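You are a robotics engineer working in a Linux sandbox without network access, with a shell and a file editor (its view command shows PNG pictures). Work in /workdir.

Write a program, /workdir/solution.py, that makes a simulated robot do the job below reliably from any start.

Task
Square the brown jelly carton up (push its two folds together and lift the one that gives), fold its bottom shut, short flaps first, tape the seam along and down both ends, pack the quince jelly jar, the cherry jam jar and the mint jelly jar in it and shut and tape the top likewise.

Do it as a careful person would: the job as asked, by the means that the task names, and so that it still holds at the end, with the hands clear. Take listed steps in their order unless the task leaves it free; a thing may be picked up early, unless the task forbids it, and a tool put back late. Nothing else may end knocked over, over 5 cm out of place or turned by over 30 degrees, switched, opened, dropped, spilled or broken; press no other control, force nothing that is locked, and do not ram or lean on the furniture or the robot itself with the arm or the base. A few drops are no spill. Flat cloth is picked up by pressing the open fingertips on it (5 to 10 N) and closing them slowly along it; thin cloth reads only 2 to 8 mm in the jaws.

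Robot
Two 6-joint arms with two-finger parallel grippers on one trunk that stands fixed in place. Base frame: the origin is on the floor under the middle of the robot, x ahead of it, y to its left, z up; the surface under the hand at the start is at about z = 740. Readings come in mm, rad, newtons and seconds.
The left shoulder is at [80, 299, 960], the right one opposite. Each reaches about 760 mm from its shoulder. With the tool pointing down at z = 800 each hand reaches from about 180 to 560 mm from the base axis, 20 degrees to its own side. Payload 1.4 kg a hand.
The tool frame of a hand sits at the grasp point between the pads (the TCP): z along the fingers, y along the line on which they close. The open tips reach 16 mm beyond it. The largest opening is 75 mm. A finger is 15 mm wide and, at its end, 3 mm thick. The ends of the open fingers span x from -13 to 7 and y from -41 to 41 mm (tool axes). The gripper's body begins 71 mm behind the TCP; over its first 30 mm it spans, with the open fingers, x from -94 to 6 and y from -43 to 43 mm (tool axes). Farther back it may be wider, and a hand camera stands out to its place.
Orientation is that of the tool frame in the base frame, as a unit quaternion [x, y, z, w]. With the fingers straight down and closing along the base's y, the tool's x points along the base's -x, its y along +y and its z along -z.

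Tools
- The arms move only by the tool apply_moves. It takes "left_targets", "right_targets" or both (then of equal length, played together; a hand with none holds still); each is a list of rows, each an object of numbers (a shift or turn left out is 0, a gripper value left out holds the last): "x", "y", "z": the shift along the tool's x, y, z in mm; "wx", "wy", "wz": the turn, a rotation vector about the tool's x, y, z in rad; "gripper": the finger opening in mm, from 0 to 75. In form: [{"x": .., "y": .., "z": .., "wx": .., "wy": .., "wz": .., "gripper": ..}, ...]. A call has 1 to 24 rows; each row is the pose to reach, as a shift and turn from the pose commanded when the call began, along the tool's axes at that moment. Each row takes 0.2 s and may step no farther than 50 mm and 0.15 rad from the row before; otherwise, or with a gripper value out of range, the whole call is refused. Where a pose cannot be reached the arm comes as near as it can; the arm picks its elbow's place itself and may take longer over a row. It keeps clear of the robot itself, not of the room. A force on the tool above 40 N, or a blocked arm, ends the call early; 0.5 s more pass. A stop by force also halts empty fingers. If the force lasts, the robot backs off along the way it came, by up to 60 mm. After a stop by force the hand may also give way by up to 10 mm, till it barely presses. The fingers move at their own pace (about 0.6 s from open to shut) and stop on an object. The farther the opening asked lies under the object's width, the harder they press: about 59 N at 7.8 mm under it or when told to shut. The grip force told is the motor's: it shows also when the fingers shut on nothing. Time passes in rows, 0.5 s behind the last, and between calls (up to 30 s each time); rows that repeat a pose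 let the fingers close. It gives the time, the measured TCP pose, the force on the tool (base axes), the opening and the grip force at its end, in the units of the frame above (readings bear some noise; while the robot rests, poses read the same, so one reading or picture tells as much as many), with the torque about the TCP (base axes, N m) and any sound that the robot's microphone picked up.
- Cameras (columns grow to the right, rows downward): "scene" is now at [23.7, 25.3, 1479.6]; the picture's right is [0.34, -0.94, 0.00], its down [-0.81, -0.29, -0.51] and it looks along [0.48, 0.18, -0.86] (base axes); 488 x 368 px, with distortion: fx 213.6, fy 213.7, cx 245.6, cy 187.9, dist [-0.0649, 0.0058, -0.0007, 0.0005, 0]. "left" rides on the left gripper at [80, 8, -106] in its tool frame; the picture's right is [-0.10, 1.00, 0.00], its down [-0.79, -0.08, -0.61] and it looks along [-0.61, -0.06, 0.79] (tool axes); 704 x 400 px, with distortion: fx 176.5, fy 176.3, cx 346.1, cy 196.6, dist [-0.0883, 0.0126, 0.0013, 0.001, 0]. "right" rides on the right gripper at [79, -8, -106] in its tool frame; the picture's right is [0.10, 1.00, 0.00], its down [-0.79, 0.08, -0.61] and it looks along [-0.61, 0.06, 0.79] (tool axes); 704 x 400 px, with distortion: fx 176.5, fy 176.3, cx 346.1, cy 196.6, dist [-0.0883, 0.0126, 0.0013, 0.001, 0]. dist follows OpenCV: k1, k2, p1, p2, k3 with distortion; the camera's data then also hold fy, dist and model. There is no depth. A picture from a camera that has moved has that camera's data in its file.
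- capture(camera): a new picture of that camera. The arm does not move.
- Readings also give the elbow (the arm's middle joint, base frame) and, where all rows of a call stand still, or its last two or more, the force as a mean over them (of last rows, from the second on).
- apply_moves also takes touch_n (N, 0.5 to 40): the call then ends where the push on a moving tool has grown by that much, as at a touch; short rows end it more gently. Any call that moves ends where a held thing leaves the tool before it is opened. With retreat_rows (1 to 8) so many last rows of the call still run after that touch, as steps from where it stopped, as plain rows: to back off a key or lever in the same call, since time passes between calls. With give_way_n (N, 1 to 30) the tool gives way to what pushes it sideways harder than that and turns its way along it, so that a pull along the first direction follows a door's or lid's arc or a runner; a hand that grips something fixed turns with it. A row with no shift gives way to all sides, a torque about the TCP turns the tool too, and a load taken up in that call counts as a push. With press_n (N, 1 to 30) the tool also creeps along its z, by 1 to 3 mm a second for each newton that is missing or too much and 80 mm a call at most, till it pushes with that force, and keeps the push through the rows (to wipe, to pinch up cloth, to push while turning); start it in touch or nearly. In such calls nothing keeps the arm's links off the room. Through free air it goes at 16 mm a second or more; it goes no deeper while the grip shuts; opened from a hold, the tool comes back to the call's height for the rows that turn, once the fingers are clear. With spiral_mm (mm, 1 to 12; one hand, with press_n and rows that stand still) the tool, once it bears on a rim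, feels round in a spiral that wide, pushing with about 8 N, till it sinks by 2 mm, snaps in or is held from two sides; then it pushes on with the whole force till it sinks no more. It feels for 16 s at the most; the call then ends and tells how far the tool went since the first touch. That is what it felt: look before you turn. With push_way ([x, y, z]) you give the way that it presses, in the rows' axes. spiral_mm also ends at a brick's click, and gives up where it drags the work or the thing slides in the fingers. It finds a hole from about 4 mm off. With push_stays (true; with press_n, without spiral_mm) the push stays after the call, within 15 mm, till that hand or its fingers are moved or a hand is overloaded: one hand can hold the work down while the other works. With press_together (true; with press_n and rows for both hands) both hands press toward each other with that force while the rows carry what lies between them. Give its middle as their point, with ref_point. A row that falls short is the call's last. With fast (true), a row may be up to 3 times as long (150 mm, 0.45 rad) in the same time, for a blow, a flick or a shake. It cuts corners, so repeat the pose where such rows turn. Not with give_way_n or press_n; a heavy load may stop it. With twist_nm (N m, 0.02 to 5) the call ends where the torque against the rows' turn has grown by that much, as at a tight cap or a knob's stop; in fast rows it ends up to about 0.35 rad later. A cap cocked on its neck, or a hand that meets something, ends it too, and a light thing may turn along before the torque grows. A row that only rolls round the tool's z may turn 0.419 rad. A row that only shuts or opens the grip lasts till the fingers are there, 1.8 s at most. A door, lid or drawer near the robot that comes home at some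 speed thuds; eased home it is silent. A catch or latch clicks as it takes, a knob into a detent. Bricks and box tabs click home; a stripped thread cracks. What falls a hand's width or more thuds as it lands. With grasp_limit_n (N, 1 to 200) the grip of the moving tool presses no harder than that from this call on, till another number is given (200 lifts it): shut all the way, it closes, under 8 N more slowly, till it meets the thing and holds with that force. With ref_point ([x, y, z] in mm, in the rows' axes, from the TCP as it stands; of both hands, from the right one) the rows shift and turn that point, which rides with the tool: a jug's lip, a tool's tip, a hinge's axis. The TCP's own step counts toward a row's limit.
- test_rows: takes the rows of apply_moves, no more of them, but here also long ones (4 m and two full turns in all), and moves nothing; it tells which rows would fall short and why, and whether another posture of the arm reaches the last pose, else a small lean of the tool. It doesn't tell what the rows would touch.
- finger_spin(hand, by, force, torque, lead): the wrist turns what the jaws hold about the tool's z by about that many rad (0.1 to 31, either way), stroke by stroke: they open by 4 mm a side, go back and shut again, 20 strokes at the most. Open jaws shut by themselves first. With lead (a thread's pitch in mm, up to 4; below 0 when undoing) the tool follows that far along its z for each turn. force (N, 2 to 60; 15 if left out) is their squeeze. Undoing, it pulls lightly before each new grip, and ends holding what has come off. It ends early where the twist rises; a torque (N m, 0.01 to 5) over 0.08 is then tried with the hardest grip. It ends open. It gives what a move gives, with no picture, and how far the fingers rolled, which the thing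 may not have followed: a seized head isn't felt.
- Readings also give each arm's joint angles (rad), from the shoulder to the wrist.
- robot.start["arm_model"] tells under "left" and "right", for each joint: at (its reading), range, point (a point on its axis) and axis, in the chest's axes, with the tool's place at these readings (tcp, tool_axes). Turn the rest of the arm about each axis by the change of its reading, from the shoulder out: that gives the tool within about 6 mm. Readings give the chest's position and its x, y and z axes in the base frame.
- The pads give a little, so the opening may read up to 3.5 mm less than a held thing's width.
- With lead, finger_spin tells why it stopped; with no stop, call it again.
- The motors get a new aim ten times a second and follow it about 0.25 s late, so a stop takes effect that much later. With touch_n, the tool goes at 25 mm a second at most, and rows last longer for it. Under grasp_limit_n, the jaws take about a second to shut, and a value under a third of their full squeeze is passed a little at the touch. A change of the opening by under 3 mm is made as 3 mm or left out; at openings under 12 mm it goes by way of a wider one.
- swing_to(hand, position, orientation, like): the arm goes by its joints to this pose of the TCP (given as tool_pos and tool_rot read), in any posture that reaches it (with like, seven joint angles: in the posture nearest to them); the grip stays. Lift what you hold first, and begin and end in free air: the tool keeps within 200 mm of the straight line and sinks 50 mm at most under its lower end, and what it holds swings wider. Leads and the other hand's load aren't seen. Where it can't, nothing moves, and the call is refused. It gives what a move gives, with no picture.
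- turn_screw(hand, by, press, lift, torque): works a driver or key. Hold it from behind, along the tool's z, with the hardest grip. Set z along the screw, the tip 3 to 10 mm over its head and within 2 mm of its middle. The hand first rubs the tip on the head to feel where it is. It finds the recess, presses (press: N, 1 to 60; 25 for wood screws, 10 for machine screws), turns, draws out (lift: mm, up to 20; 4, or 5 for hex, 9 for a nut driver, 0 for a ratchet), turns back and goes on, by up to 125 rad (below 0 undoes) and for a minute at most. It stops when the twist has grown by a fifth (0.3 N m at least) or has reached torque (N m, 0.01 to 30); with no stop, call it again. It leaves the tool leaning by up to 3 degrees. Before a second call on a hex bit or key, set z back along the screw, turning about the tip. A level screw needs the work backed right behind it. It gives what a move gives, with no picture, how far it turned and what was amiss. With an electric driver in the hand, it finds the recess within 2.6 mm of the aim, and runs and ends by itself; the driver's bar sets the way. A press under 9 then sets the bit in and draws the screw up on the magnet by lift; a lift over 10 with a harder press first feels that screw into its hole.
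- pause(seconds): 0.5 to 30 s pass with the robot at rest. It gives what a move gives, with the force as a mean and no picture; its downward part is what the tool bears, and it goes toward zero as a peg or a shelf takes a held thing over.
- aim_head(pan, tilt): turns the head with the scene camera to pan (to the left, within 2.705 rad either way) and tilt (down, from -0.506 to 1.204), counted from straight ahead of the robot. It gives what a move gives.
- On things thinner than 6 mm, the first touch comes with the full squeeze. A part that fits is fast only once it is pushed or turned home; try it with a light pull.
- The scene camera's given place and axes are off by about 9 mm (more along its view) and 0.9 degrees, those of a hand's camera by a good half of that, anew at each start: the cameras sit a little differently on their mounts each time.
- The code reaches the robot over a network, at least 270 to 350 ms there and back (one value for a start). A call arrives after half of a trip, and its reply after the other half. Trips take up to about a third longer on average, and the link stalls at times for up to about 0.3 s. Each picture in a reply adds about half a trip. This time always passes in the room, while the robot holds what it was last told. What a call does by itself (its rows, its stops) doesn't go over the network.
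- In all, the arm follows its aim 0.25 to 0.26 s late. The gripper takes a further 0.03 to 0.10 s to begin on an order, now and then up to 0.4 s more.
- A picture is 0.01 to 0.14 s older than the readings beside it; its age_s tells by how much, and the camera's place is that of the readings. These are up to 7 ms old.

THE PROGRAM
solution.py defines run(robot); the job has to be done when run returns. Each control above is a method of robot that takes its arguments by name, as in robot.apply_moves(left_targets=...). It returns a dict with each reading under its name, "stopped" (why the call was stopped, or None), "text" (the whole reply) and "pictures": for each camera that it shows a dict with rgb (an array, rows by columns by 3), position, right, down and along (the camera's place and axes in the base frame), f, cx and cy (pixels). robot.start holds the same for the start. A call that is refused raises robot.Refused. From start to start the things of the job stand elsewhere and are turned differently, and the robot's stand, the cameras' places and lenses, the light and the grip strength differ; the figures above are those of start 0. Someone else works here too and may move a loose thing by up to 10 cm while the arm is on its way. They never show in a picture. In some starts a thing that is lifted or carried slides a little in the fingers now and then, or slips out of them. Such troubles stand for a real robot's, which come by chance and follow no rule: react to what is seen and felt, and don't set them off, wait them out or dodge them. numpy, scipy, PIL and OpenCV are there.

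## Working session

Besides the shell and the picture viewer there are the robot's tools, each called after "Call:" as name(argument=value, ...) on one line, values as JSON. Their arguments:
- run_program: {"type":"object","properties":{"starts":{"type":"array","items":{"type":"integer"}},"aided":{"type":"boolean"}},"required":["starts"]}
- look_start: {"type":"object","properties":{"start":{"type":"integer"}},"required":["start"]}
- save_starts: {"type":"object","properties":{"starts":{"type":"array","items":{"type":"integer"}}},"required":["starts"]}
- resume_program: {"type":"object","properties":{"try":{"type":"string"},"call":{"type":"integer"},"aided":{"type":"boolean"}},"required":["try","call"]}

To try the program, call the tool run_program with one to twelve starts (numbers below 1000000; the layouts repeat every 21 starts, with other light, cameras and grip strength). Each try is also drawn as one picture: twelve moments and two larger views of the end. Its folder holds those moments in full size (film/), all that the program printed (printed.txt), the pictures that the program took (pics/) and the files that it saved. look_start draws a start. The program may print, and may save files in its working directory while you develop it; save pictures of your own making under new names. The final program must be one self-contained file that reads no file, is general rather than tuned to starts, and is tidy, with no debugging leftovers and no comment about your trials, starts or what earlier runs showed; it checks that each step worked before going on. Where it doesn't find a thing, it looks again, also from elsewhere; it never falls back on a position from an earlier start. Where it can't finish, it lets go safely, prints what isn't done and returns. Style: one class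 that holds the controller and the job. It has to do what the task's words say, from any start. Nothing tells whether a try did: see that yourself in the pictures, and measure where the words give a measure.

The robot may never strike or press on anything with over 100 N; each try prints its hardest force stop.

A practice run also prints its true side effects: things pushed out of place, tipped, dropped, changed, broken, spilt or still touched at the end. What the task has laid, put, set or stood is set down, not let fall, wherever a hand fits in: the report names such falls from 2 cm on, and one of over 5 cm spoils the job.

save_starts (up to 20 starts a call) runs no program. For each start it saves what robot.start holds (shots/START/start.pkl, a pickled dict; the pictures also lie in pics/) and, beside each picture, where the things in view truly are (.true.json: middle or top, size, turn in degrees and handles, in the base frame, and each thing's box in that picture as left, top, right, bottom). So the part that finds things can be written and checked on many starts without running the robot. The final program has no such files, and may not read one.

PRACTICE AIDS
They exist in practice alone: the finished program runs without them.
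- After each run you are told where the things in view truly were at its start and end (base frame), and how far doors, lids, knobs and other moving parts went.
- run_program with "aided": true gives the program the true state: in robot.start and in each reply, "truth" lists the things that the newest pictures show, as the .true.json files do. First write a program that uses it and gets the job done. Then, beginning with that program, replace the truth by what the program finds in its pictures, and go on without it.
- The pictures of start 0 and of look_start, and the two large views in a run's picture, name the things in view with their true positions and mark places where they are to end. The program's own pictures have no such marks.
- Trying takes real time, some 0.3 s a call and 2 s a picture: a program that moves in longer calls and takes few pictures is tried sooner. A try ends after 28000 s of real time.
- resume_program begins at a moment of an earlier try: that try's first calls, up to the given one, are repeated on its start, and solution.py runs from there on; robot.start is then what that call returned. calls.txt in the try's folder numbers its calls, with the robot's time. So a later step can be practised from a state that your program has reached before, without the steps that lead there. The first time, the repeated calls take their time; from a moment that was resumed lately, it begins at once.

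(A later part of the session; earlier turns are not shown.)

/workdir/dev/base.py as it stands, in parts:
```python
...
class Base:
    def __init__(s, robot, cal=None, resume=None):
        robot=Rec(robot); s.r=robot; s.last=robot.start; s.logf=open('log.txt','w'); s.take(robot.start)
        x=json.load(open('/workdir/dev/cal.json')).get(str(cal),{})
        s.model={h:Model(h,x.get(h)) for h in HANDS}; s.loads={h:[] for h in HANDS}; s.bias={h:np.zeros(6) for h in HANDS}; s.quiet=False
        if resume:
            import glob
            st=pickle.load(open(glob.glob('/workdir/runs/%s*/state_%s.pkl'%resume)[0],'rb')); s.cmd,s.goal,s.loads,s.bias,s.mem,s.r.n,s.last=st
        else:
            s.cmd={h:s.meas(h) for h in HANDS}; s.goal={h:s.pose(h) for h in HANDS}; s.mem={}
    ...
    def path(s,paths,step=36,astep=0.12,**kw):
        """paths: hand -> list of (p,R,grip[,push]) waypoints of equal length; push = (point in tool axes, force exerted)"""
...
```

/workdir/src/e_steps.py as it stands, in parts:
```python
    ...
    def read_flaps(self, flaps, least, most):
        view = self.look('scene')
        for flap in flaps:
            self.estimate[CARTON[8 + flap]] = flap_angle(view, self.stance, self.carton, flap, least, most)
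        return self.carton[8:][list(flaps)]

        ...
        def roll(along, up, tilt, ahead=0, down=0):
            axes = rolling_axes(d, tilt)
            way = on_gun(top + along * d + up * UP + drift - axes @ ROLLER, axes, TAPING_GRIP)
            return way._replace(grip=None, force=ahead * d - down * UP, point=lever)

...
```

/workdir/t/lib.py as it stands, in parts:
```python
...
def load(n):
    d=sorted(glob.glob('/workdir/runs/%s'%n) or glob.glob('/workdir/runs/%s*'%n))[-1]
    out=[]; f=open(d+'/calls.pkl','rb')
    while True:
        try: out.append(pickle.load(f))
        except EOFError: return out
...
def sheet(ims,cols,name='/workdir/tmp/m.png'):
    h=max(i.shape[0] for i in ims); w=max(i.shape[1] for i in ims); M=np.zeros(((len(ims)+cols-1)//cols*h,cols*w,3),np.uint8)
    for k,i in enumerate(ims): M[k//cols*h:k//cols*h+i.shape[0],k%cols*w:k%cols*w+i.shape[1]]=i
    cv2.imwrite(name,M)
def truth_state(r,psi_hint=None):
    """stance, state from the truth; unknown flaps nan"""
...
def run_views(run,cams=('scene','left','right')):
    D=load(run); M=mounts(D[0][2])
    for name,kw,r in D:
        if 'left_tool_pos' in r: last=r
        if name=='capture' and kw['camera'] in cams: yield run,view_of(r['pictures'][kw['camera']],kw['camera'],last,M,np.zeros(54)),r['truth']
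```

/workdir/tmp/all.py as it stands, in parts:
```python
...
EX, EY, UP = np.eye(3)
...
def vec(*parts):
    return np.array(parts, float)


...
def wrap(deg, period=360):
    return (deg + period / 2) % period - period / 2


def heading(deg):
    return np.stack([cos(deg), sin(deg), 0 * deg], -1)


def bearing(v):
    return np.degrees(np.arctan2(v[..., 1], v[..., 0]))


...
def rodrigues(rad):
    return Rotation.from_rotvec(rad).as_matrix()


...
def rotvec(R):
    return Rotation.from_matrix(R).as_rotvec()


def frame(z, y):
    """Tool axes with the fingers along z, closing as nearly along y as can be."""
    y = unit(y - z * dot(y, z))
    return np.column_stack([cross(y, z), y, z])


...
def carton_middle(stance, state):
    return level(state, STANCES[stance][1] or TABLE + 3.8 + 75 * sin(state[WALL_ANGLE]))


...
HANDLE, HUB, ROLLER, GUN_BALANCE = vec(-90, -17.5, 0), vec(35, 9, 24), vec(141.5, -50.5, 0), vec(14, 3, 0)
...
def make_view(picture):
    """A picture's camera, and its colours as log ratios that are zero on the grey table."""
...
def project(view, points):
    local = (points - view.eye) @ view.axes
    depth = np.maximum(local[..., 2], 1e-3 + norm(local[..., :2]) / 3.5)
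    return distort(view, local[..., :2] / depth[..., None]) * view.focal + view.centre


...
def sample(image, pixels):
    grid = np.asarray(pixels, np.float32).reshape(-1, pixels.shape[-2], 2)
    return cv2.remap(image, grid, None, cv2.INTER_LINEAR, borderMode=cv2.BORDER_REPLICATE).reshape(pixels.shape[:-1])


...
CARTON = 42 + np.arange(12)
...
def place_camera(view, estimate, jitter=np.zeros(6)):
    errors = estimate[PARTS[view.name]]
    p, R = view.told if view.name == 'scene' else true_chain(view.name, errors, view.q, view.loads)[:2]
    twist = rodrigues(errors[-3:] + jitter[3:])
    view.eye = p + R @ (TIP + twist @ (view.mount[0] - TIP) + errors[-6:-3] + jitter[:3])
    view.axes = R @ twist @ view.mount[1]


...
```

View /workdir/tmp/m.png

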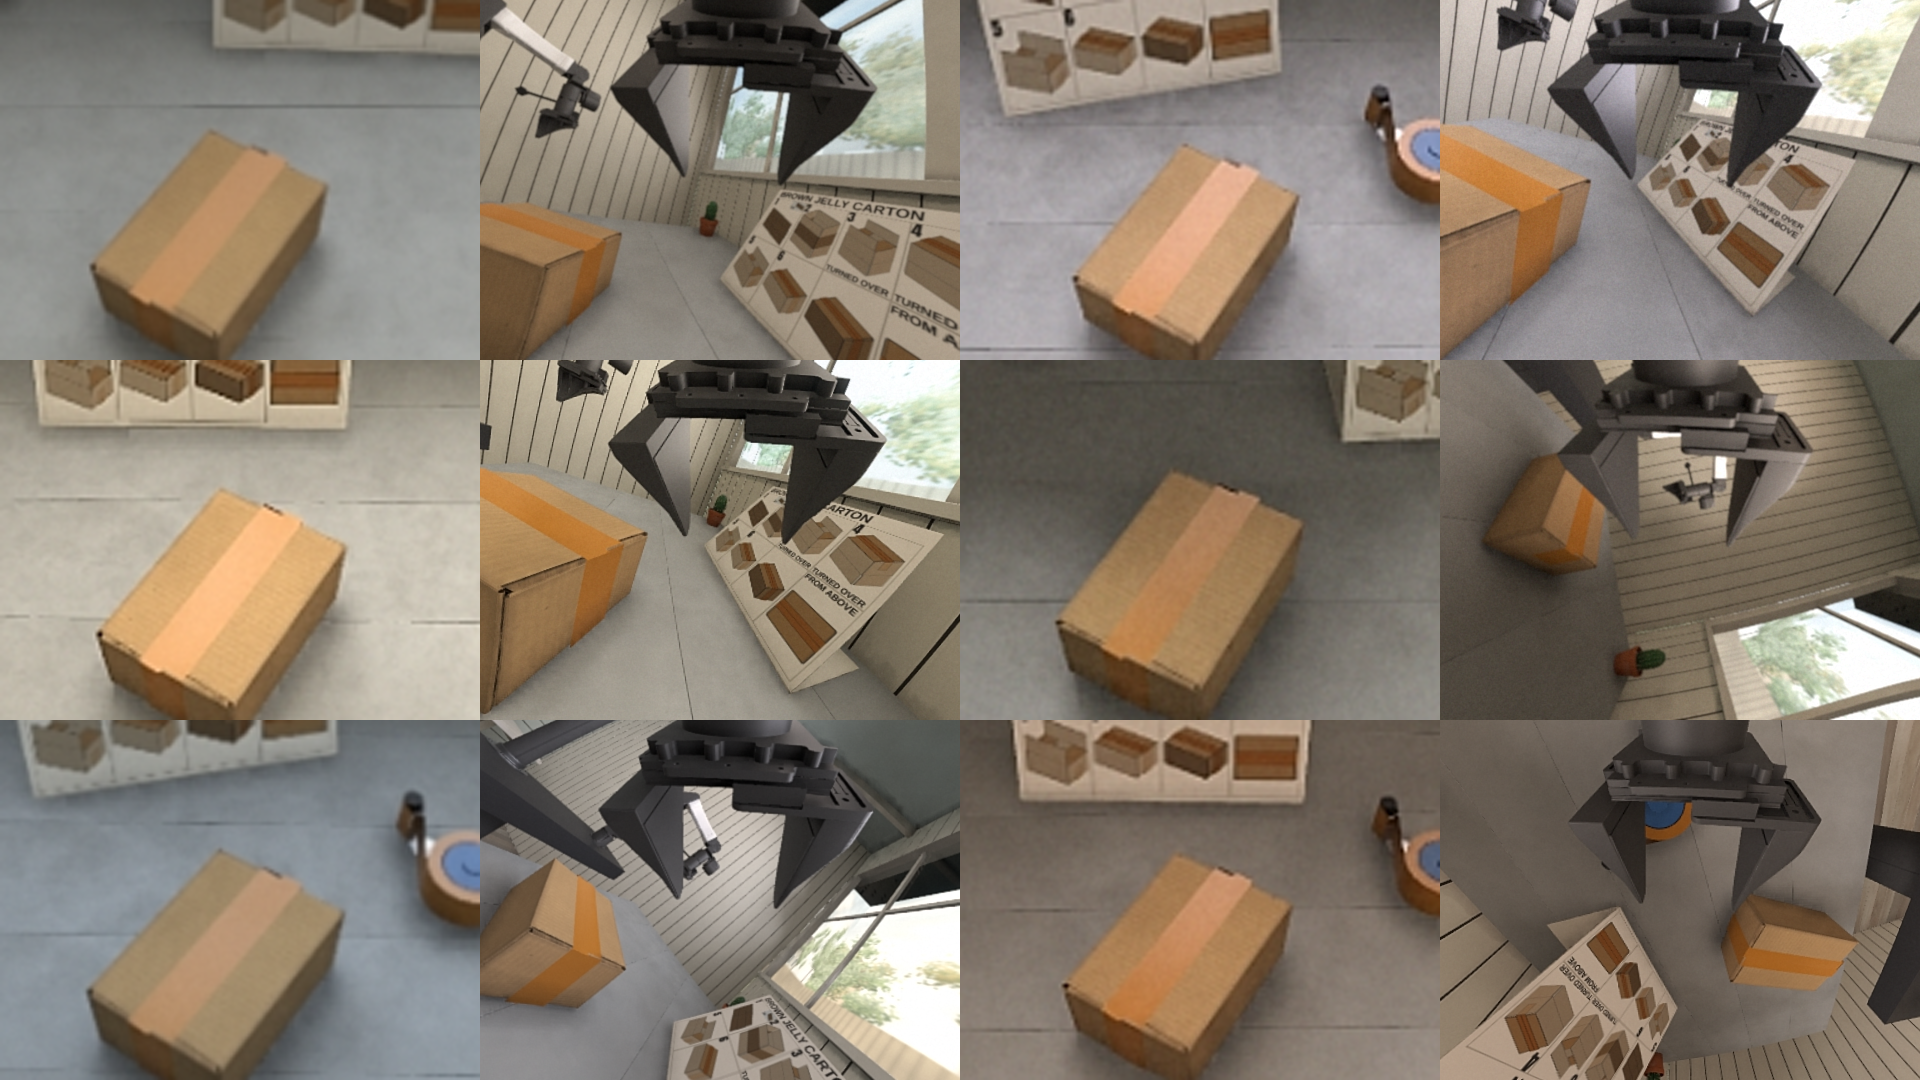

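```bash
cd /workdir && cat > /tmp/a.py <<'E'
exec(open('/workdir/t/lib.py').read())
D=load('072_start25')
for t in D[-3][2]['truth']: print(t)
for n in list(range(300,304))+list(range(313,319))+list(range(496,500))+list(range(508,513)):
    name,kw,r=D[n]; print(n,name,[(k,len(v)) for k,v in kw.items() if 'targets' in k],r.get('right_tool_pos'),r.get('right_ft_force'),[l for l in r['text'].split('\n') if 'heard' in l])
ims=[]
for s in (22,25,26,37):
    D=load('072_start%d'%s)
    caps=[(n,kw['camera'],r) for n,(name,kw,r) in enumerate(D) if name=='capture']
    for step in ('11','17'):
        st=[int(l.split('call ')[1].split()[0]) for l in open('/workdir/runs/072_start%d/log.txt'%s) if l.startswith('== '+step)][0]
        n,cam,r=[x for x in caps if x[0]<=st and x[1]=='right'][-1]
        ims.append(cv2.rotate(r['pictures'][cam]['rgb'][...,::-1],cv2.ROTATE_180))
sheet(ims,2)
E
python3 /tmp/a.py; cat runs/072_start25/printed.txt | head
```

```text
{'name': 'brown jelly carton', 'centre': [410.0, -60.0, 792.0], 'size': [220.0, 101.0, 4.0], 'yaw': 147.0, 'tilt': 90, 'foot_top_z': [742.0, 843.0]}
{'name': 'quince jelly jar', 'centre': [400.0, 68.0, 783.0], 'size': [54.0, 54.0, 72.0], 'yaw': 92.0, 'tilt': 0, 'foot_top_z': [747.0, 819.0]}
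{'name': 'brown jelly carton inside', 'top': [452.0, 4.0, 748.0], 'size': [208.0, 138.0], 'yaw': 147.0}
{'name': 'cherry jam jar', 'centre': [403.0, 9.0, 783.0], 'size': [54.0, 54.0, 72.0], 'yaw': -19.0, 'tilt': 0, 'foot_top_z': [747.0, 819.0]}
{'name': 'mint jelly jar', 'centre': [462.0, 17.0, 779.0], 'size': [54.0, 54.0, 72.0], 'yaw': -37.0, 'tilt': 0, 'foot_top_z': [743.0, 815.0]}
{'name': 'blue tape gun', 'centre': [583.0, -301.0, 769.0], 'size': [307.0, 125.0, 58.0], 'yaw': 10.0, 'tilt': 0, 'foot_top_z': [740.0, 798.0], 'handles': [[494.0, -334.0, 769.0]]}
{'name': 'brown jelly carton left wall', 'centre': [543.0, -54.0, 792.0], 'moves': 'turns', 'axis': [0.0, 0.0, -1.0], 'pivot': [579.0, 11.0, 792.0], 'now': 87.4, 'shut_open': [90.0, 0.0]}
{'name': 'brown jelly carton left top flap', 'centre': [510.0, -35.0, 836.0], 'handles': [[485.0, -20.0, 833.0]], 'moves': 'turns', 'axis': [-0.5, -0.87, 0.0], 'pivot': [543.0, -54.0, 839.0], 'now': 95.4, 'shut_open': [90.0, 0.0]}
{'name': 'brown jelly carton left bottom flap', 'centre': [510.0, -35.0, 745.0], 'handles': [[496.0, 1.0, 745.0]], 'moves': 'turns', 'axis': [0.5, 0.87, 0.0], 'pivot': [543.0, -54.0, 746.0], 'now': 89.7, 'shut_open': [90.0, 0.0]}
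{'name': 'brown jelly carton front top flap', 'centre': [431.0, -28.0, 843.0], 'handles': [[447.0, -3.0, 843.0]], 'moves': 'turns', 'axis': [-0.84, 0.54, 0.0], 'pivot': [410.0, -60.0, 843.0], 'now': 90.1, 'shut_open': [90.0, 0.0]}
{'name': 'brown jelly carton front bottom flap', 'centre': [431.0, -28.0, 742.0], 'handles': [[477.0, -22.0, 742.0]], 'moves': 'turns', 'axis': [0.84, -0.54, 0.0], 'pivot': [410.0, -60.0, 742.0], 'now': 90.0, 'shut_open': [90.0, 0.0]}
{'name': 'brown jelly carton back top flap', 'centre': [467.0, 40.0, 843.0], 'handles': [[451.0, 15.0, 843.0]], 'moves': 'turns', 'axis': [0.84, -0.54, 0.0], 'pivot': [488.0, 72.0, 843.0], 'now': 90.3, 'shut_open': [90.0, 0.0]}
{'name': 'brown jelly carton back bottom flap', 'centre': [467.0, 40.0, 742.0], 'handles': [[421.0, 34.0, 742.0]], 'moves': 'turns', 'axis': [-0.84, 0.54, 0.0], 'pivot': [488.0, 72.0, 742.0], 'now': 90.0, 'shut_open': [90.0, 0.0]}
{'name': 'brown jelly carton right top flap', 'centre': [388.0, 47.0, 839.0], 'handles': [[413.0, 32.0, 839.0]], 'moves': 'turns', 'axis': [0.5, 0.87, 0.0], 'pivot': [355.0, 66.0, 839.0], 'now': 90.0, 'shut_open': [90.0, 0.0]}
{'name': 'brown jelly carton right bottom flap', 'centre': [388.0, 47.0, 745.0], 'handles': [[401.0, 11.0, 745.0]], 'moves': 'turns', 'axis': [-0.5, -0.87, 0.0], 'pivot': [355.0, 66.0, 746.0], 'now': 89.7, 'shut_open': [90.0, 0.0]}
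{'name': 'brown jelly carton back wall', 'centre': [488.0, 72.0, 792.0], 'moves': 'turns', 'axis': [0.0, 0.0, -1.0], 'pivot': [394.0, 130.0, 792.0], 'now': 92.6, 'shut_open': [90.0, 0.0]}
300 apply_moves [('right_targets', 3)] [618.7, -83.3, 1048.3] [4.6, 0.0, -3.0] []
301 apply_moves [('right_targets', 2)] [611.1, -78.6, 1049.5] [11.4, 1.5, -1.1] []
302 apply_moves [('right_targets', 20)] [602.2, -75.3, 1119.8] [-6.9, -1.7, -9.1] ['heard: rip, rip']
303 apply_moves [('right_targets', 20)] [553.2, -45.6, 1127.2] [3.8, 0.1, 2.5] ['heard: rip']
313 apply_moves [('right_targets', 3)] [218.4, 151.0, 1050.7] [-0.5, -2.2, -3.3] []
314 apply_moves [('left_targets', 1)] [218.5, 150.8, 1050.7] [-0.8, 1.1, -3.9] []
315 apply_moves [('right_targets', 20)] [245.4, 135.6, 1027.7] [-4.6, 2.6, -7.8] ['heard: rip, rip']
316 apply_moves [('right_targets', 3)] [253.4, 131.3, 1034.6] [-5.0, 7.6, -3.9] ['heard: snap']
317 apply_moves [('right_targets', 5)] [267.8, 124.5, 1049.5] [-5.2, 7.5, -3.1] []
318 apply_moves [('right_targets', 8)] [241.8, 138.1, 1062.1] [-0.7, -6.5, -6.1] []
496 apply_moves [('right_targets', 2)] [616.4, -89.3, 975.1] [5.3, 0.0, -4.1] []
497 apply_moves [('right_targets', 20)] [610.0, -85.3, 1035.7] [-4.2, -1.0, -6.8] ['heard: rip, snap, rip, rip']
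498 apply_moves [('right_targets', 20)] [559.1, -53.5, 1050.1] [0.2, -0.2, -0.1] ['heard: rip']
499 apply_moves [('right_targets', 12)] [510.9, -22.7, 1052.1] [-2.2, -2.1, -2.0] ['heard: rip, rip']
508 apply_moves [('right_targets', 2)] [231.2, 153.5, 976.3] [-1.0, 3.2, -4.1] []
509 apply_moves [('left_targets', 1)] [231.2, 153.5, 976.1] [0.3, 1.2, -3.5] []
510 apply_moves [('right_targets', 20)] [258.4, 142.3, 950.4] [-3.6, 7.7, -6.9] ['heard: rip, rip, snap, rip']
511 apply_moves [('right_targets', 3)] [265.0, 137.7, 955.7] [-3.6, 4.3, -6.1] ['heard: snap']
512 apply_moves [('right_targets', 5)] [279.7, 129.8, 968.9] [-5.7, 3.5, -3.3] []
```

View /workdir/tmp/m.png

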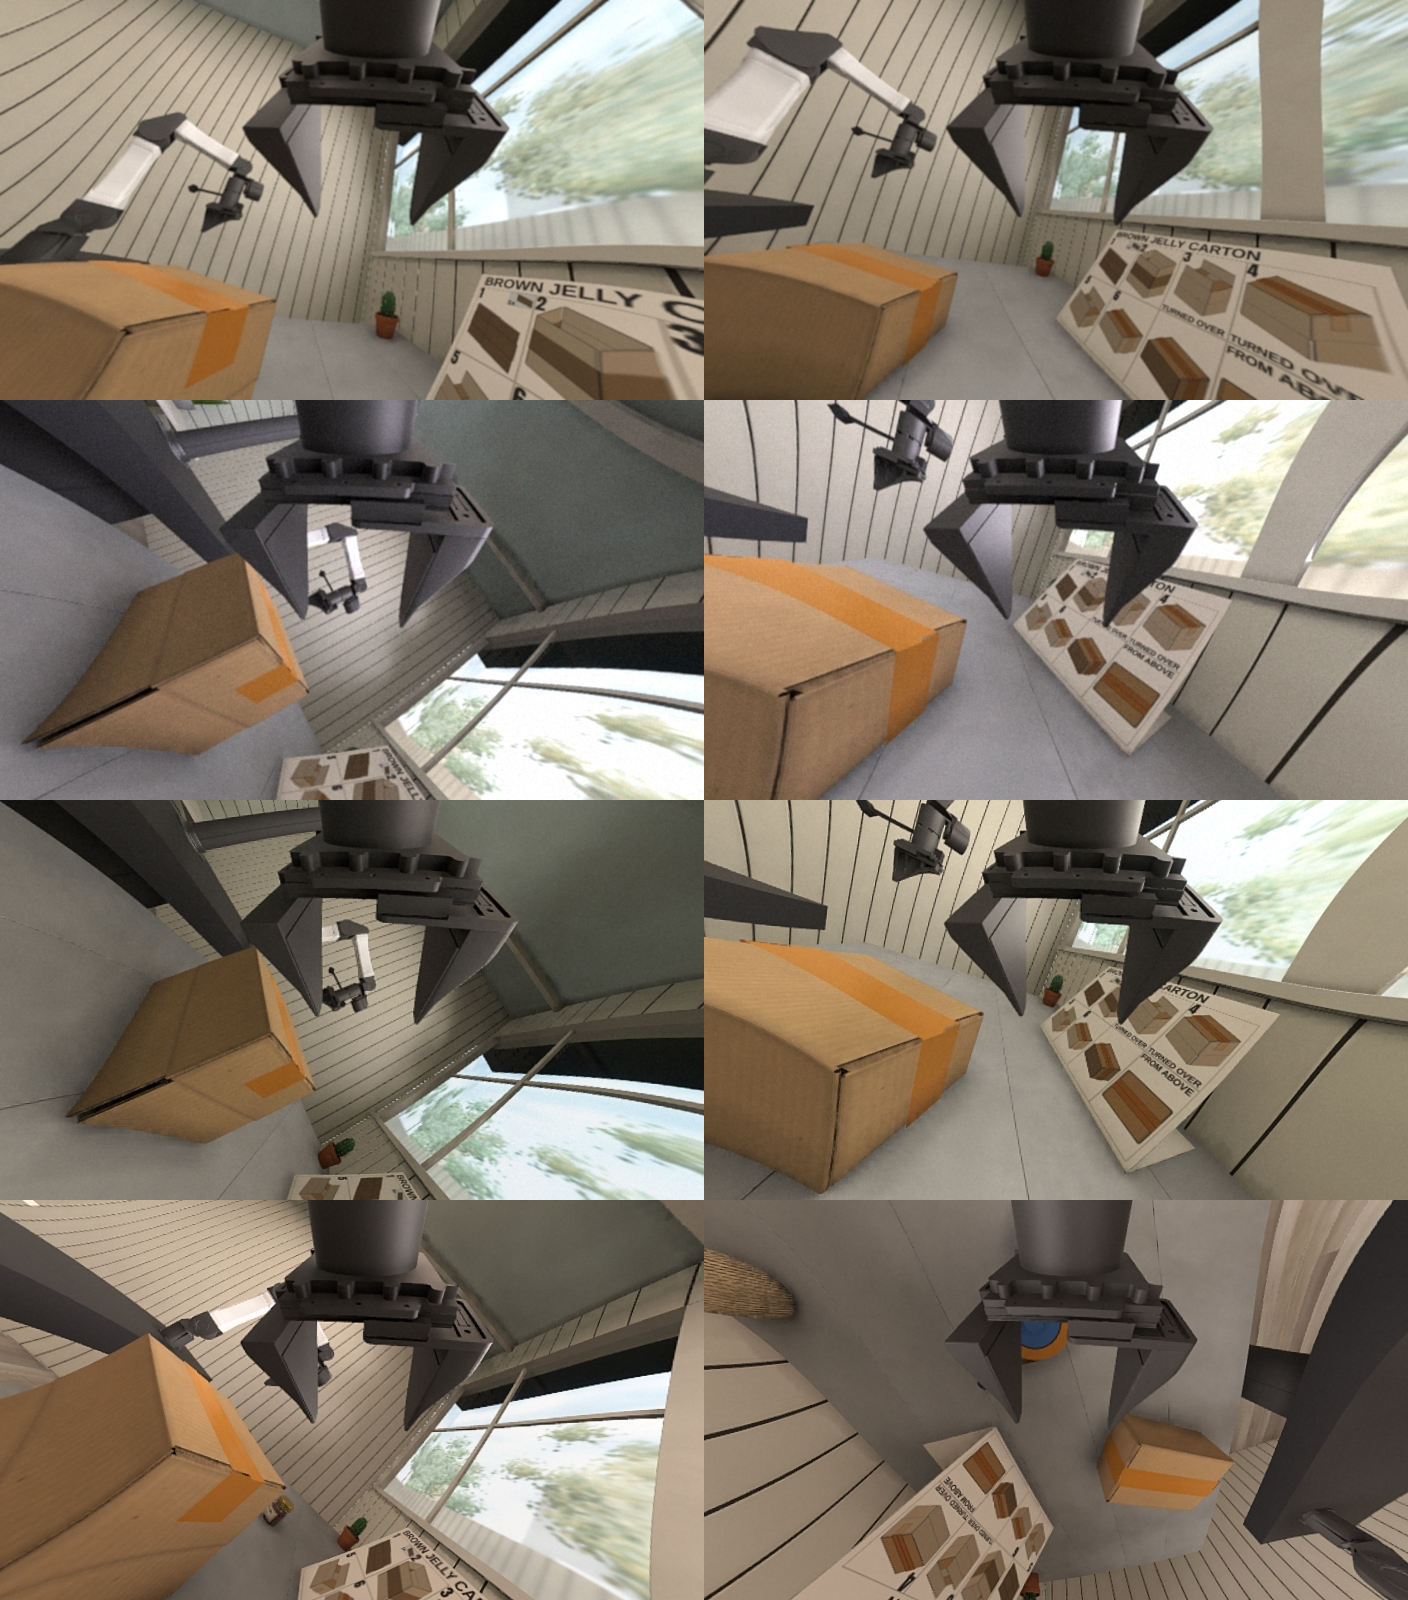

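```bash
cd /workdir && cat > t/legs.py <<'E'
import os,sys,types
exec(open('/workdir/t/lib.py').read())
sys.modules['waymod']=types.ModuleType('waymod'); sys.modules['waymod'].Way=Way
ims=[]
for run in sys.argv[1:]:
    D=load(run); d0=glob.glob('/workdir/runs/'+run)[0]
    for step in ('11','17'):
        if not os.path.exists(d0+'/state_%s.pkl'%step): continue
        S,n0=pickle.load(open(d0+'/state_%s.pkl'%step,'rb'))
        off=n0-(len(D)-1) if 0 else 0
        first=[int(l.split('call ')[1].split()[0]) for l in open(d0+'/log.txt') if l.startswith('== ')][0]
        V={}
        for n,(name,kw,r) in enumerate(D):
            if 'left_tool_pos' in r: last=r
            if name=='capture' and n+first<=n0: V[kw['camera']]=(r,last)
        st=S['estimate'][CARTON]; mid=carton_middle(S['stance'],st); d,i=heading(st[2]),heading(st[2]+90); top=mid+52*UP
        for cam,sg in (('right',-1),('scene',1)):
            if cam not in V: continue
            r,last=V[cam]; v=make_view(r['pictures'][cam]); v.name=cam; v.mount=S['mounts'][cam]; v.told=(v.eye,v.axes); v.loads=[]; v.q=np.delete(last['right_joint angles'],2)
            place_camera(v,S['estimate'])
            a=np.arange(-85,85,.75); h=np.arange(-50,115,.75)
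            P=np.where(h[:,None,None]<0,top+sg*(113+h[:,None,None])*d,top+sg*113*d-h[:,None,None]*UP)+a[None,:,None]*i
            rgb=r['pictures'][cam]['rgb']; im=np.dstack([sample(rgb[...,c].astype(np.float32),project(v,P)) for c in (2,1,0)])
            im=np.clip(im*200/np.percentile(im[...,2],90),0,255).astype(np.uint8)
            for k in range(0,110,10): cv2.line(im,(0,int((k+50)/.75)),(16 if k%50==0 else 7,int((k+50)/.75)),(255,0,0),1)
            cv2.putText(im,'%s %s %s'%(run[-2:],step,cam),(20,12),0,.45,(0,0,0),1); ims.append(im)
sheet(ims,8)
E
python3 t/legs.py 072_start22 072_start25 072_start26 072_start30 072_start34 072_start37
```

```text
(no output)
```

View /workdir/tmp/m.png

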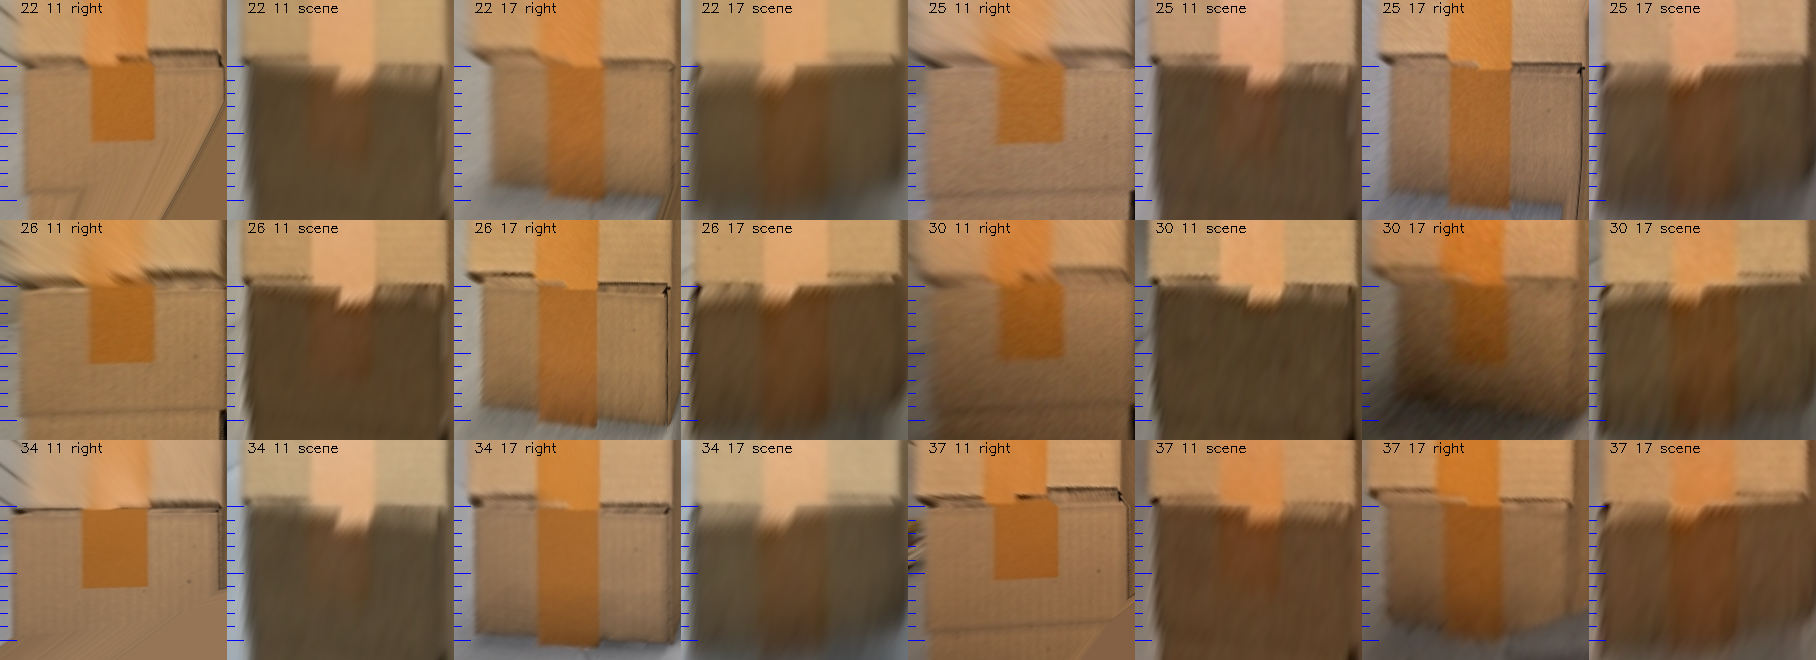

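```bash
cd /workdir && cat > /tmp/a.py <<'E'
exec(open('/workdir/t/lib.py').read())
for s,a,b in ((30,287,312),(25,294,319)):
    D=load('072_start%d'%s); print(s)
    for n in range(a,b):
        name,kw,r=D[n]
        T={t['name']:t for t in r.get('truth',[])}
        g=T.get('blue tape gun'); c=T.get('brown jelly carton')
        if name!='apply_moves': continue
        print(n,[(k[0],len(v)) for k,v in kw.items() if 'targets' in k],r.get('right_tool_pos'),r.get('right_ft_force'),[l[7:] for l in r['text'].split('\n') if 'heard' in l],g and (g['centre'],g['yaw'],g['tilt']),c and (c['centre'],c['yaw'],c['tilt']))
E
python3 /tmp/a.py; grep -h hub_shift runs/072*/log.txt
```

```text
30
287 [('r', 4)] [420.8, -747.2, 800.1] [-4.7, 10.2, -4.7] [] ([466.0, -713.0, 798.0], 14.0, 0) ([407.0, -54.0, 866.0], -30.0, 90)
288 [('r', 20)] [668.4, -310.7, 990.8] [-11.5, 2.4, -7.5] [] ([648.0, -302.0, 937.0], 127.0, 75) ([407.0, -54.0, 866.0], -30.0, 90)
289 [('r', 8)] [649.4, -110.2, 1073.5] [13.0, 1.2, -0.6] [] ([663.0, -120.0, 1010.0], 99.0, 94) ([407.0, -54.0, 866.0], -30.0, 90)
292 [('r', 2)] [641.5, -105.1, 1052.6] [4.5, 0.3, -3.7] [] ([652.0, -116.0, 989.0], 124.0, 93) ([407.0, -54.0, 866.0], -30.0, 90)
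293 [('r', 2)] [635.0, -99.7, 1054.9] [5.9, 0.3, -2.3] [] ([646.0, -111.0, 991.0], 121.0, 94) ([407.0, -54.0, 866.0], -30.0, 90)
294 [('r', 3)] [623.7, -93.5, 1056.5] [11.6, 0.9, -2.0] [] ([636.0, -105.0, 993.0], 121.0, 94) ([407.0, -54.0, 866.0], -30.0, 90)
295 [('r', 2)] [615.2, -88.7, 1056.3] [4.0, 0.5, -2.6] [] ([627.0, -99.0, 993.0], 122.0, 94) ([407.0, -54.0, 866.0], -30.0, 90)
296 [('r', 20)] [605.2, -84.7, 1125.6] [-4.0, -1.0, -6.4] ['rip, rip'] ([619.0, -95.0, 1063.0], 112.0, 94) ([407.0, -54.0, 866.0], -30.0, 90)
297 [('r', 20)] [558.0, -57.8, 1133.9] [2.2, -0.2, 2.0] ['rip'] ([577.0, -73.0, 1073.0], 22.0, 93) ([407.0, -54.0, 866.0], -30.0, 90)
298 [('r', 12)] [506.7, -24.2, 1136.9] [2.5, 1.3, 1.3] ['rip'] ([529.0, -40.0, 1077.0], -7.0, 93) ([407.0, -54.0, 866.0], -30.0, 90)
299 [('l', 20)] [506.5, -24.0, 1136.8] [1.6, 0.2, 1.1] [] ([529.0, -40.0, 1077.0], -6.0, 93) ([407.0, -55.0, 866.0], -30.0, 90)
300 [('l', 3)] [506.4, -24.0, 1136.8] [2.7, -0.3, 1.3] [] ([529.0, -40.0, 1077.0], -6.0, 93) ([407.0, -55.0, 866.0], -30.0, 90)
301 [('r', 20)] [426.4, 26.1, 1136.8] [0.3, -1.1, -0.5] ['rip, rip, rip'] ([459.0, 4.0, 1081.0], -25.0, 93) ([407.0, -55.0, 866.0], -30.0, 90)
302 [('r', 20)] [339.2, 74.6, 1122.8] [1.2, -0.2, 0.9] ['rip, rip'] ([382.0, 48.0, 1075.0], -30.0, 91) ([407.0, -54.0, 866.0], -30.0, 90)
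303 [('r', 20)] [251.5, 128.2, 1096.3] [2.0, 3.6, 2.4] ['rip, rip, rip, rip'] ([303.0, 101.0, 1060.0], -29.0, 91) ([407.0, -54.0, 866.0], -30.0, 90)
304 [('r', 6)] [233.2, 140.1, 1094.2] [0.3, -5.7, -5.4] [] ([285.0, 114.0, 1060.0], -28.0, 92) ([407.0, -54.0, 866.0], -30.0, 90)
305 [('r', 5)] [212.0, 151.8, 1095.6] [1.6, -1.4, -6.0] [] ([265.0, 127.0, 1062.0], -27.0, 92) ([407.0, -54.0, 866.0], -30.0, 90)
306 [('r', 7)] [214.0, 152.8, 1067.6] [-0.9, 1.0, -1.9] [] ([265.0, 128.0, 1034.0], -27.0, 93) ([407.0, -54.0, 866.0], -30.0, 90)
307 [('r', 3)] [221.7, 150.7, 1062.6] [-1.2, 2.7, -3.1] [] ([272.0, 126.0, 1029.0], -27.0, 92) ([407.0, -54.0, 866.0], -30.0, 90)
308 [('l', 1)] [221.6, 150.7, 1062.8] [-1.4, 2.2, -2.4] [] ([272.0, 126.0, 1029.0], -27.0, 92) ([407.0, -54.0, 866.0], -30.0, 90)
309 [('r', 20)] [247.5, 135.1, 1038.2] [-4.6, 1.1, -5.3] ['snap'] ([293.0, 113.0, 996.0], -25.0, 94) ([408.0, -54.0, 866.0], -30.0, 90)
310 [('r', 3)] [255.1, 131.1, 1045.1] [-4.1, 5.9, -3.3] [] ([299.0, 110.0, 1000.0], -25.0, 94) ([408.0, -54.0, 866.0], -30.0, 90)
311 [('r', 5)] [270.4, 123.7, 1058.6] [-7.3, 0.3, -4.8] [] ([311.0, 104.0, 1009.0], -22.0, 95) ([408.0, -54.0, 866.0], -30.0, 90)
25
294 [('r', 20)] [639.0, -257.3, 1013.4] [10.7, -2.5, -1.2] [] ([621.0, -262.0, 961.0], 150.0, 79) ([399.0, -55.0, 866.0], -30.0, 90)
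295 [('r', 8)] [643.3, -95.9, 1066.8] [-8.3, -1.2, -7.9] [] ([651.0, -107.0, 1011.0], 142.0, 91) ([399.0, -55.0, 866.0], -30.0, 90)
298 [('r', 2)] [636.6, -93.9, 1047.0] [6.0, 1.3, -3.0] [] ([641.0, -104.0, 990.0], 148.0, 90) ([399.0, -55.0, 866.0], -30.0, 90)
299 [('r', 2)] [630.4, -91.3, 1048.8] [9.8, 2.0, -2.1] [] ([636.0, -104.0, 991.0], 145.0, 91) ([399.0, -55.0, 866.0], -30.0, 90)
300 [('r', 3)] [618.7, -83.3, 1048.3] [4.6, 0.0, -3.0] [] ([624.0, -96.0, 991.0], 146.0, 90) ([399.0, -55.0, 866.0], -30.0, 90)
301 [('r', 2)] [611.1, -78.6, 1049.5] [11.4, 1.5, -1.1] [] ([617.0, -92.0, 992.0], 147.0, 90) ([399.0, -55.0, 866.0], -30.0, 90)
302 [('r', 20)] [602.2, -75.3, 1119.8] [-6.9, -1.7, -9.1] ['rip, rip'] ([609.0, -88.0, 1064.0], 137.0, 91) ([399.0, -55.0, 866.0], -30.0, 90)
303 [('r', 20)] [553.2, -45.6, 1127.2] [3.8, 0.1, 2.5] ['rip'] ([565.0, -63.0, 1073.0], -24.0, 90) ([399.0, -55.0, 866.0], -30.0, 90)
304 [('r', 12)] [505.2, -16.0, 1129.4] [2.3, -0.5, 1.9] ['rip, rip'] ([520.0, -34.0, 1076.0], -31.0, 90) ([399.0, -55.0, 866.0], -30.0, 90)
305 [('l', 20)] [504.9, -15.9, 1129.3] [3.4, 0.3, 1.7] [] ([520.0, -34.0, 1076.0], -31.0, 90) ([399.0, -55.0, 866.0], -30.0, 90)
306 [('l', 3)] [504.8, -15.9, 1129.2] [2.0, 0.2, 1.6] [] ([520.0, -34.0, 1076.0], -31.0, 90) ([399.0, -55.0, 866.0], -30.0, 90)
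307 [('r', 20)] [422.4, 31.8, 1128.8] [1.7, -0.5, 1.9] ['rip, rip, rip'] ([447.0, 7.0, 1081.0], -33.0, 90) ([399.0, -55.0, 866.0], -30.0, 90)
308 [('r', 20)] [335.5, 81.0, 1115.3] [-0.2, -2.2, -0.4] ['rip, rip, rip'] ([370.0, 51.0, 1075.0], -32.0, 90) ([399.0, -55.0, 866.0], -30.0, 90)
309 [('r', 20)] [250.4, 131.1, 1089.4] [0.7, -0.4, -0.3] ['rip, rip, rip'] ([292.0, 99.0, 1061.0], -31.0, 90) ([399.0, -55.0, 866.0], -30.0, 90)
310 [('r', 6)] [228.8, 142.7, 1088.4] [0.1, -1.9, -3.7] [] ([272.0, 112.0, 1062.0], -30.0, 90) ([399.0, -55.0, 866.0], -30.0, 90)
311 [('r', 5)] [210.5, 154.4, 1087.9] [0.4, -2.1, -3.5] [] ([253.0, 124.0, 1062.0], -30.0, 90) ([399.0, -55.0, 866.0], -30.0, 90)
312 [('r', 7)] [210.3, 155.8, 1059.2] [-0.2, -0.6, -3.1] [] ([253.0, 125.0, 1033.0], -30.0, 90) ([399.0, -55.0, 866.0], -30.0, 90)
313 [('r', 3)] [218.4, 151.0, 1050.7] [-0.5, -2.2, -3.3] [] ([260.0, 121.0, 1025.0], -30.0, 90) ([399.0, -55.0, 866.0], -30.0, 90)
314 [('l', 1)] [218.5, 150.8, 1050.7] [-0.8, 1.1, -3.9] [] ([260.0, 121.0, 1025.0], -30.0, 90) ([399.0, -55.0, 866.0], -30.0, 90)
315 [('r', 20)] [245.4, 135.6, 1027.7] [-4.6, 2.6, -7.8] ['rip, rip'] ([282.0, 108.0, 993.0], -30.0, 91) ([399.0, -55.0, 866.0], -30.0, 90)
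316 [('r', 3)] [253.4, 131.3, 1034.6] [-5.0, 7.6, -3.9] ['snap'] ([288.0, 105.0, 997.0], -29.0, 91) ([399.0, -55.0, 866.0], -30.0, 90)
317 [('r', 5)] [267.8, 124.5, 1049.5] [-5.2, 7.5, -3.1] [] ([299.0, 100.0, 1008.0], -27.0, 92) ([399.0, -55.0, 866.0], -30.0, 90)
318 [('r', 8)] [241.8, 138.1, 1062.1] [-0.7, -6.5, -6.1] [] ([274.0, 112.0, 1017.0], -29.0, 91) ([399.0, -55.0, 866.0], -30.0, 90)
  hub_shift [0.1 0.2 0.5]
  hub_shift [1.5 0.2 5.2]
  hub_shift [ 1.5  0.4 -0.1]
  hub_shift [-1.6 -0.2 -1.1]
  hub_shift [ 1.2 -0.4 -2.4]
  hub_shift [-1.1 -0.1  0.9]
  hub_shift [ 2.6  0.4 -6.2]
  hub_shift [-1.5 -0.2  3.5]
  hub_shift [ 2.5  0.  -2.9]
  hub_shift [ 1.   0.2 -3.9]
  hub_shift [ 1.4 -0.8 -0.7]
  hub_shift [ 0.5 -0.8  0.6]
```

```bash
cd /workdir && cat > t/roll.py <<'E'
exec(open('/workdir/t/lib.py').read())
def gun_pose(g):
    c=np.array(g['centre']); h=np.array(g['handles'][0])-c
    def f(x):
        R=rodrigues(x); return np.r_[R@HANDLE-h, (np.degrees(np.arccos(R[2,2]))-g['tilt'])*1.5, wrap(bearing(R[:,0])-g['yaw'])*np.hypot(*R[:2,0])*1.5]
    best=min((least_squares(f,rotvec(frame(heading(a),heading(b)*.5+UP*z))) for a in (60,240) for b in (150,330) for z in (-.8,.8)),key=lambda r:r.cost)
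    return c,rodrigues(best.x),best.cost
for run in sys.argv[1:]:
    D=load(run); print(run)
    for n,(name,kw,r) in enumerate(D):
        T={t['name']:t for t in r.get('truth',[])}; g=T.get('blue tape gun')
        if name!='apply_moves' or 'right_targets' not in kw or not g or g['tilt']<80: continue
        stance,st=truth_state(r,150)
        if stance not in('stilted','upright'): continue
        top=carton_middle(stance,st)+52*UP; d,i=heading(st[2]),heading(st[2]+90)
        c,R,cost=gun_pose(g); p=c+R@ROLLER-top
        heard=''.join(l[7:] for l in r['text'].split('\n') if 'heard' in l)
        if p@d>100 and p@d<140 or -130<p@d<-115: print('  ',n,'along %.0f up %.0f side %.0f tilt %.0f'%(p@d,p[2],p@i,np.degrees(np.arctan2(-R[:,0]@d,-R[2,0]))),'axle',(np.degrees(vec(R[:,2]@d,R[2,2]))).round(),heard)
E
python3 t/roll.py 072_start30 072_start25 072_start22 | cut -c1-100
```

```text
072_start30
   304 along 111 up 17 side -12 tilt 53 axle [-1. -2.] 
   305 along 134 up 19 side -15 tilt 53 axle [-2. -2.] 
   306 along 135 up -9 side -17 tilt 53 axle [-1. -3.] 
   307 along 128 up -14 side -17 tilt 53 axle [-2. -2.] 
   309 along 128 up -60 side -21 tilt 43 axle [-1. -4.] snap
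   311 along 131 up -55 side -24 tilt 33 axle [-1. -5.] 
   608 along -129 up 5 side 2 tilt -7 axle [ 2. -1.] rip, snap, rip, rip
   615 along 102 up 11 side 6 tilt 49 axle [ 1. -0.] rip, rip, rip
   616 along 116 up 24 side -1 tilt 54 axle [ 0. -1.] 
   619 along 128 up -12 side 2 tilt 54 axle [ 1. -1.] 
   622 along 127 up -62 side -1 tilt 41 axle [-1. -0.] snap
072_start25
   310 along 112 up 19 side -5 tilt 54 axle [0. 0.] 
   311 along 135 up 19 side -5 tilt 53 axle [ 0. -0.] 
   312 along 136 up -10 side -6 tilt 53 axle [ 0. -0.] 
   313 along 126 up -17 side -7 tilt 54 axle [0. 0.] 
   315 along 126 up -63 side -8 tilt 43 axle [ 1. -1.] rip, rip
   316 along 128 up -63 side -9 tilt 39 axle [ 0. -1.] snap
   317 along 130 up -56 side -13 tilt 34 axle [ 0. -2.] 
   497 along -129 up 4 side -4 tilt -7 axle [-1. -1.] rip, snap, rip, rip
   504 along 102 up 11 side -4 tilt 49 axle [ 1. -0.] rip, rip, rip
   505 along 115 up 20 side -6 tilt 53 axle [-0.  0.] 
   507 along 136 up -9 side -7 tilt 54 axle [-1. -0.] 
   508 along 129 up -16 side -3 tilt 54 axle [ 0. -0.] 
   510 along 128 up -64 side -8 tilt 44 axle [0. 0.] rip, rip, snap, rip
   511 along 129 up -62 side -8 tilt 41 axle [-0. -0.] snap
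072_start22
   373 along -129 up 8 side -2 tilt -8 axle [ 1. -1.] rip, rip
   381 along 107 up 24 side -3 tilt 54 axle [-0. -1.] rip
   382 along 130 up 23 side -2 tilt 54 axle [-0. -1.] 
   383 along 131 up -5 side -4 tilt 54 axle [-0. -1.] 
   384 along 128 up -16 side -3 tilt 54 axle [-0. -1.] 
   599 along -128 up 2 side 6 tilt -7 axle [-1. -1.] rip, snap, rip, rip
   608 along 132 up 22 side 0 tilt 54 axle [ 0. -2.] 
   610 along 127 up -16 side 4 tilt 54 axle [-0. -1.] rip
   613 along 129 up -61 side 1 tilt 40 axle [ 0. -1.] snap
```

```bash
cd /workdir && cat > t/roll2.py <<'E'
import sys,re
A=sys.argv[1:]; sys.argv=sys.argv[:1]
exec(open('/workdir/t/roll.py').read())
for run in A:
    D=load(run); rows=[]; L=open(glob.glob('/workdir/runs/'+run)[0]+'/log.txt').read(); H=re.findall(r'hub_shift (\[.*?\])',L); seals=[]; lastn=-99
    for n,(name,kw,r) in enumerate(D):
        T={t['name']:t for t in r.get('truth',[])}; g=T.get('blue tape gun')
        if name!='apply_moves' or 'right_targets' not in kw or not g or g['tilt']<80: continue
        stance,st=truth_state(r,150)
        if stance not in('stilted','upright'): continue
        top=carton_middle(stance,st)+52*UP; d,i=heading(st[2]),heading(st[2]+90)
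        c,R,cost=gun_pose(g); p=c+R@ROLLER-top
        if n-lastn>20: seals.append([])
        lastn=n; seals[-1].append((p@d,p[2],p@i))
    for h,s in zip(H,seals):
        s=np.array(s); f=lambda m: s[m,2].mean() if m.any() else np.nan
        a=s[:,0]
        print(run,h,'first %.0f (up %.0f) mid %.0f near %.0f (up %.0f)'%(f((a>-145)&(a<-110)),s[(a>-145)&(a<-110),1].min(),f(abs(a)<100),f((a>110)&(a<133)),s[(a>110)&(a<133),1].min()))
E
python3 t/roll2.py 072_start{22,25,26,30,34,37}
```

```text
072_start22 [0.1 0.2 0.5] first -2 (up -56) mid -11 near -3 (up -16)
072_start22 [1.5 0.2 5.2] first 5 (up -58) mid 2 near 2 (up -61)
072_start25 [ 1.5  0.4 -0.1] first -2 (up -61) mid -3 near -8 (up -63)
072_start25 [-1.6 -0.2 -1.1] first -2 (up -56) mid -31 near -6 (up -64)
072_start26 [ 1.2 -0.4 -2.4] first -5 (up -58) mid -7 near -13 (up -61)
072_start26 [-1.1 -0.1  0.9] first 5 (up -56) mid 1 near 0 (up -61)
072_start30 [ 2.6  0.4 -6.2] first -7 (up -59) mid -10 near -19 (up -60)
072_start30 [-1.5 -0.2  3.5] first 2 (up -56) mid 3 near 0 (up -62)
072_start34 [ 2.5  0.  -2.9] first -26 (up -58) mid -8 near -8 (up -62)
072_start34 [ 1.   0.2 -3.9] first -3 (up -57) mid -3 near -3 (up -62)
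072_start37 [ 1.4 -0.8 -0.7] first 3 (up -61) mid -3 near -9 (up -59)
072_start37 [ 0.5 -0.8  0.6] first 3 (up -61) mid -13 near 1 (up -63)
```

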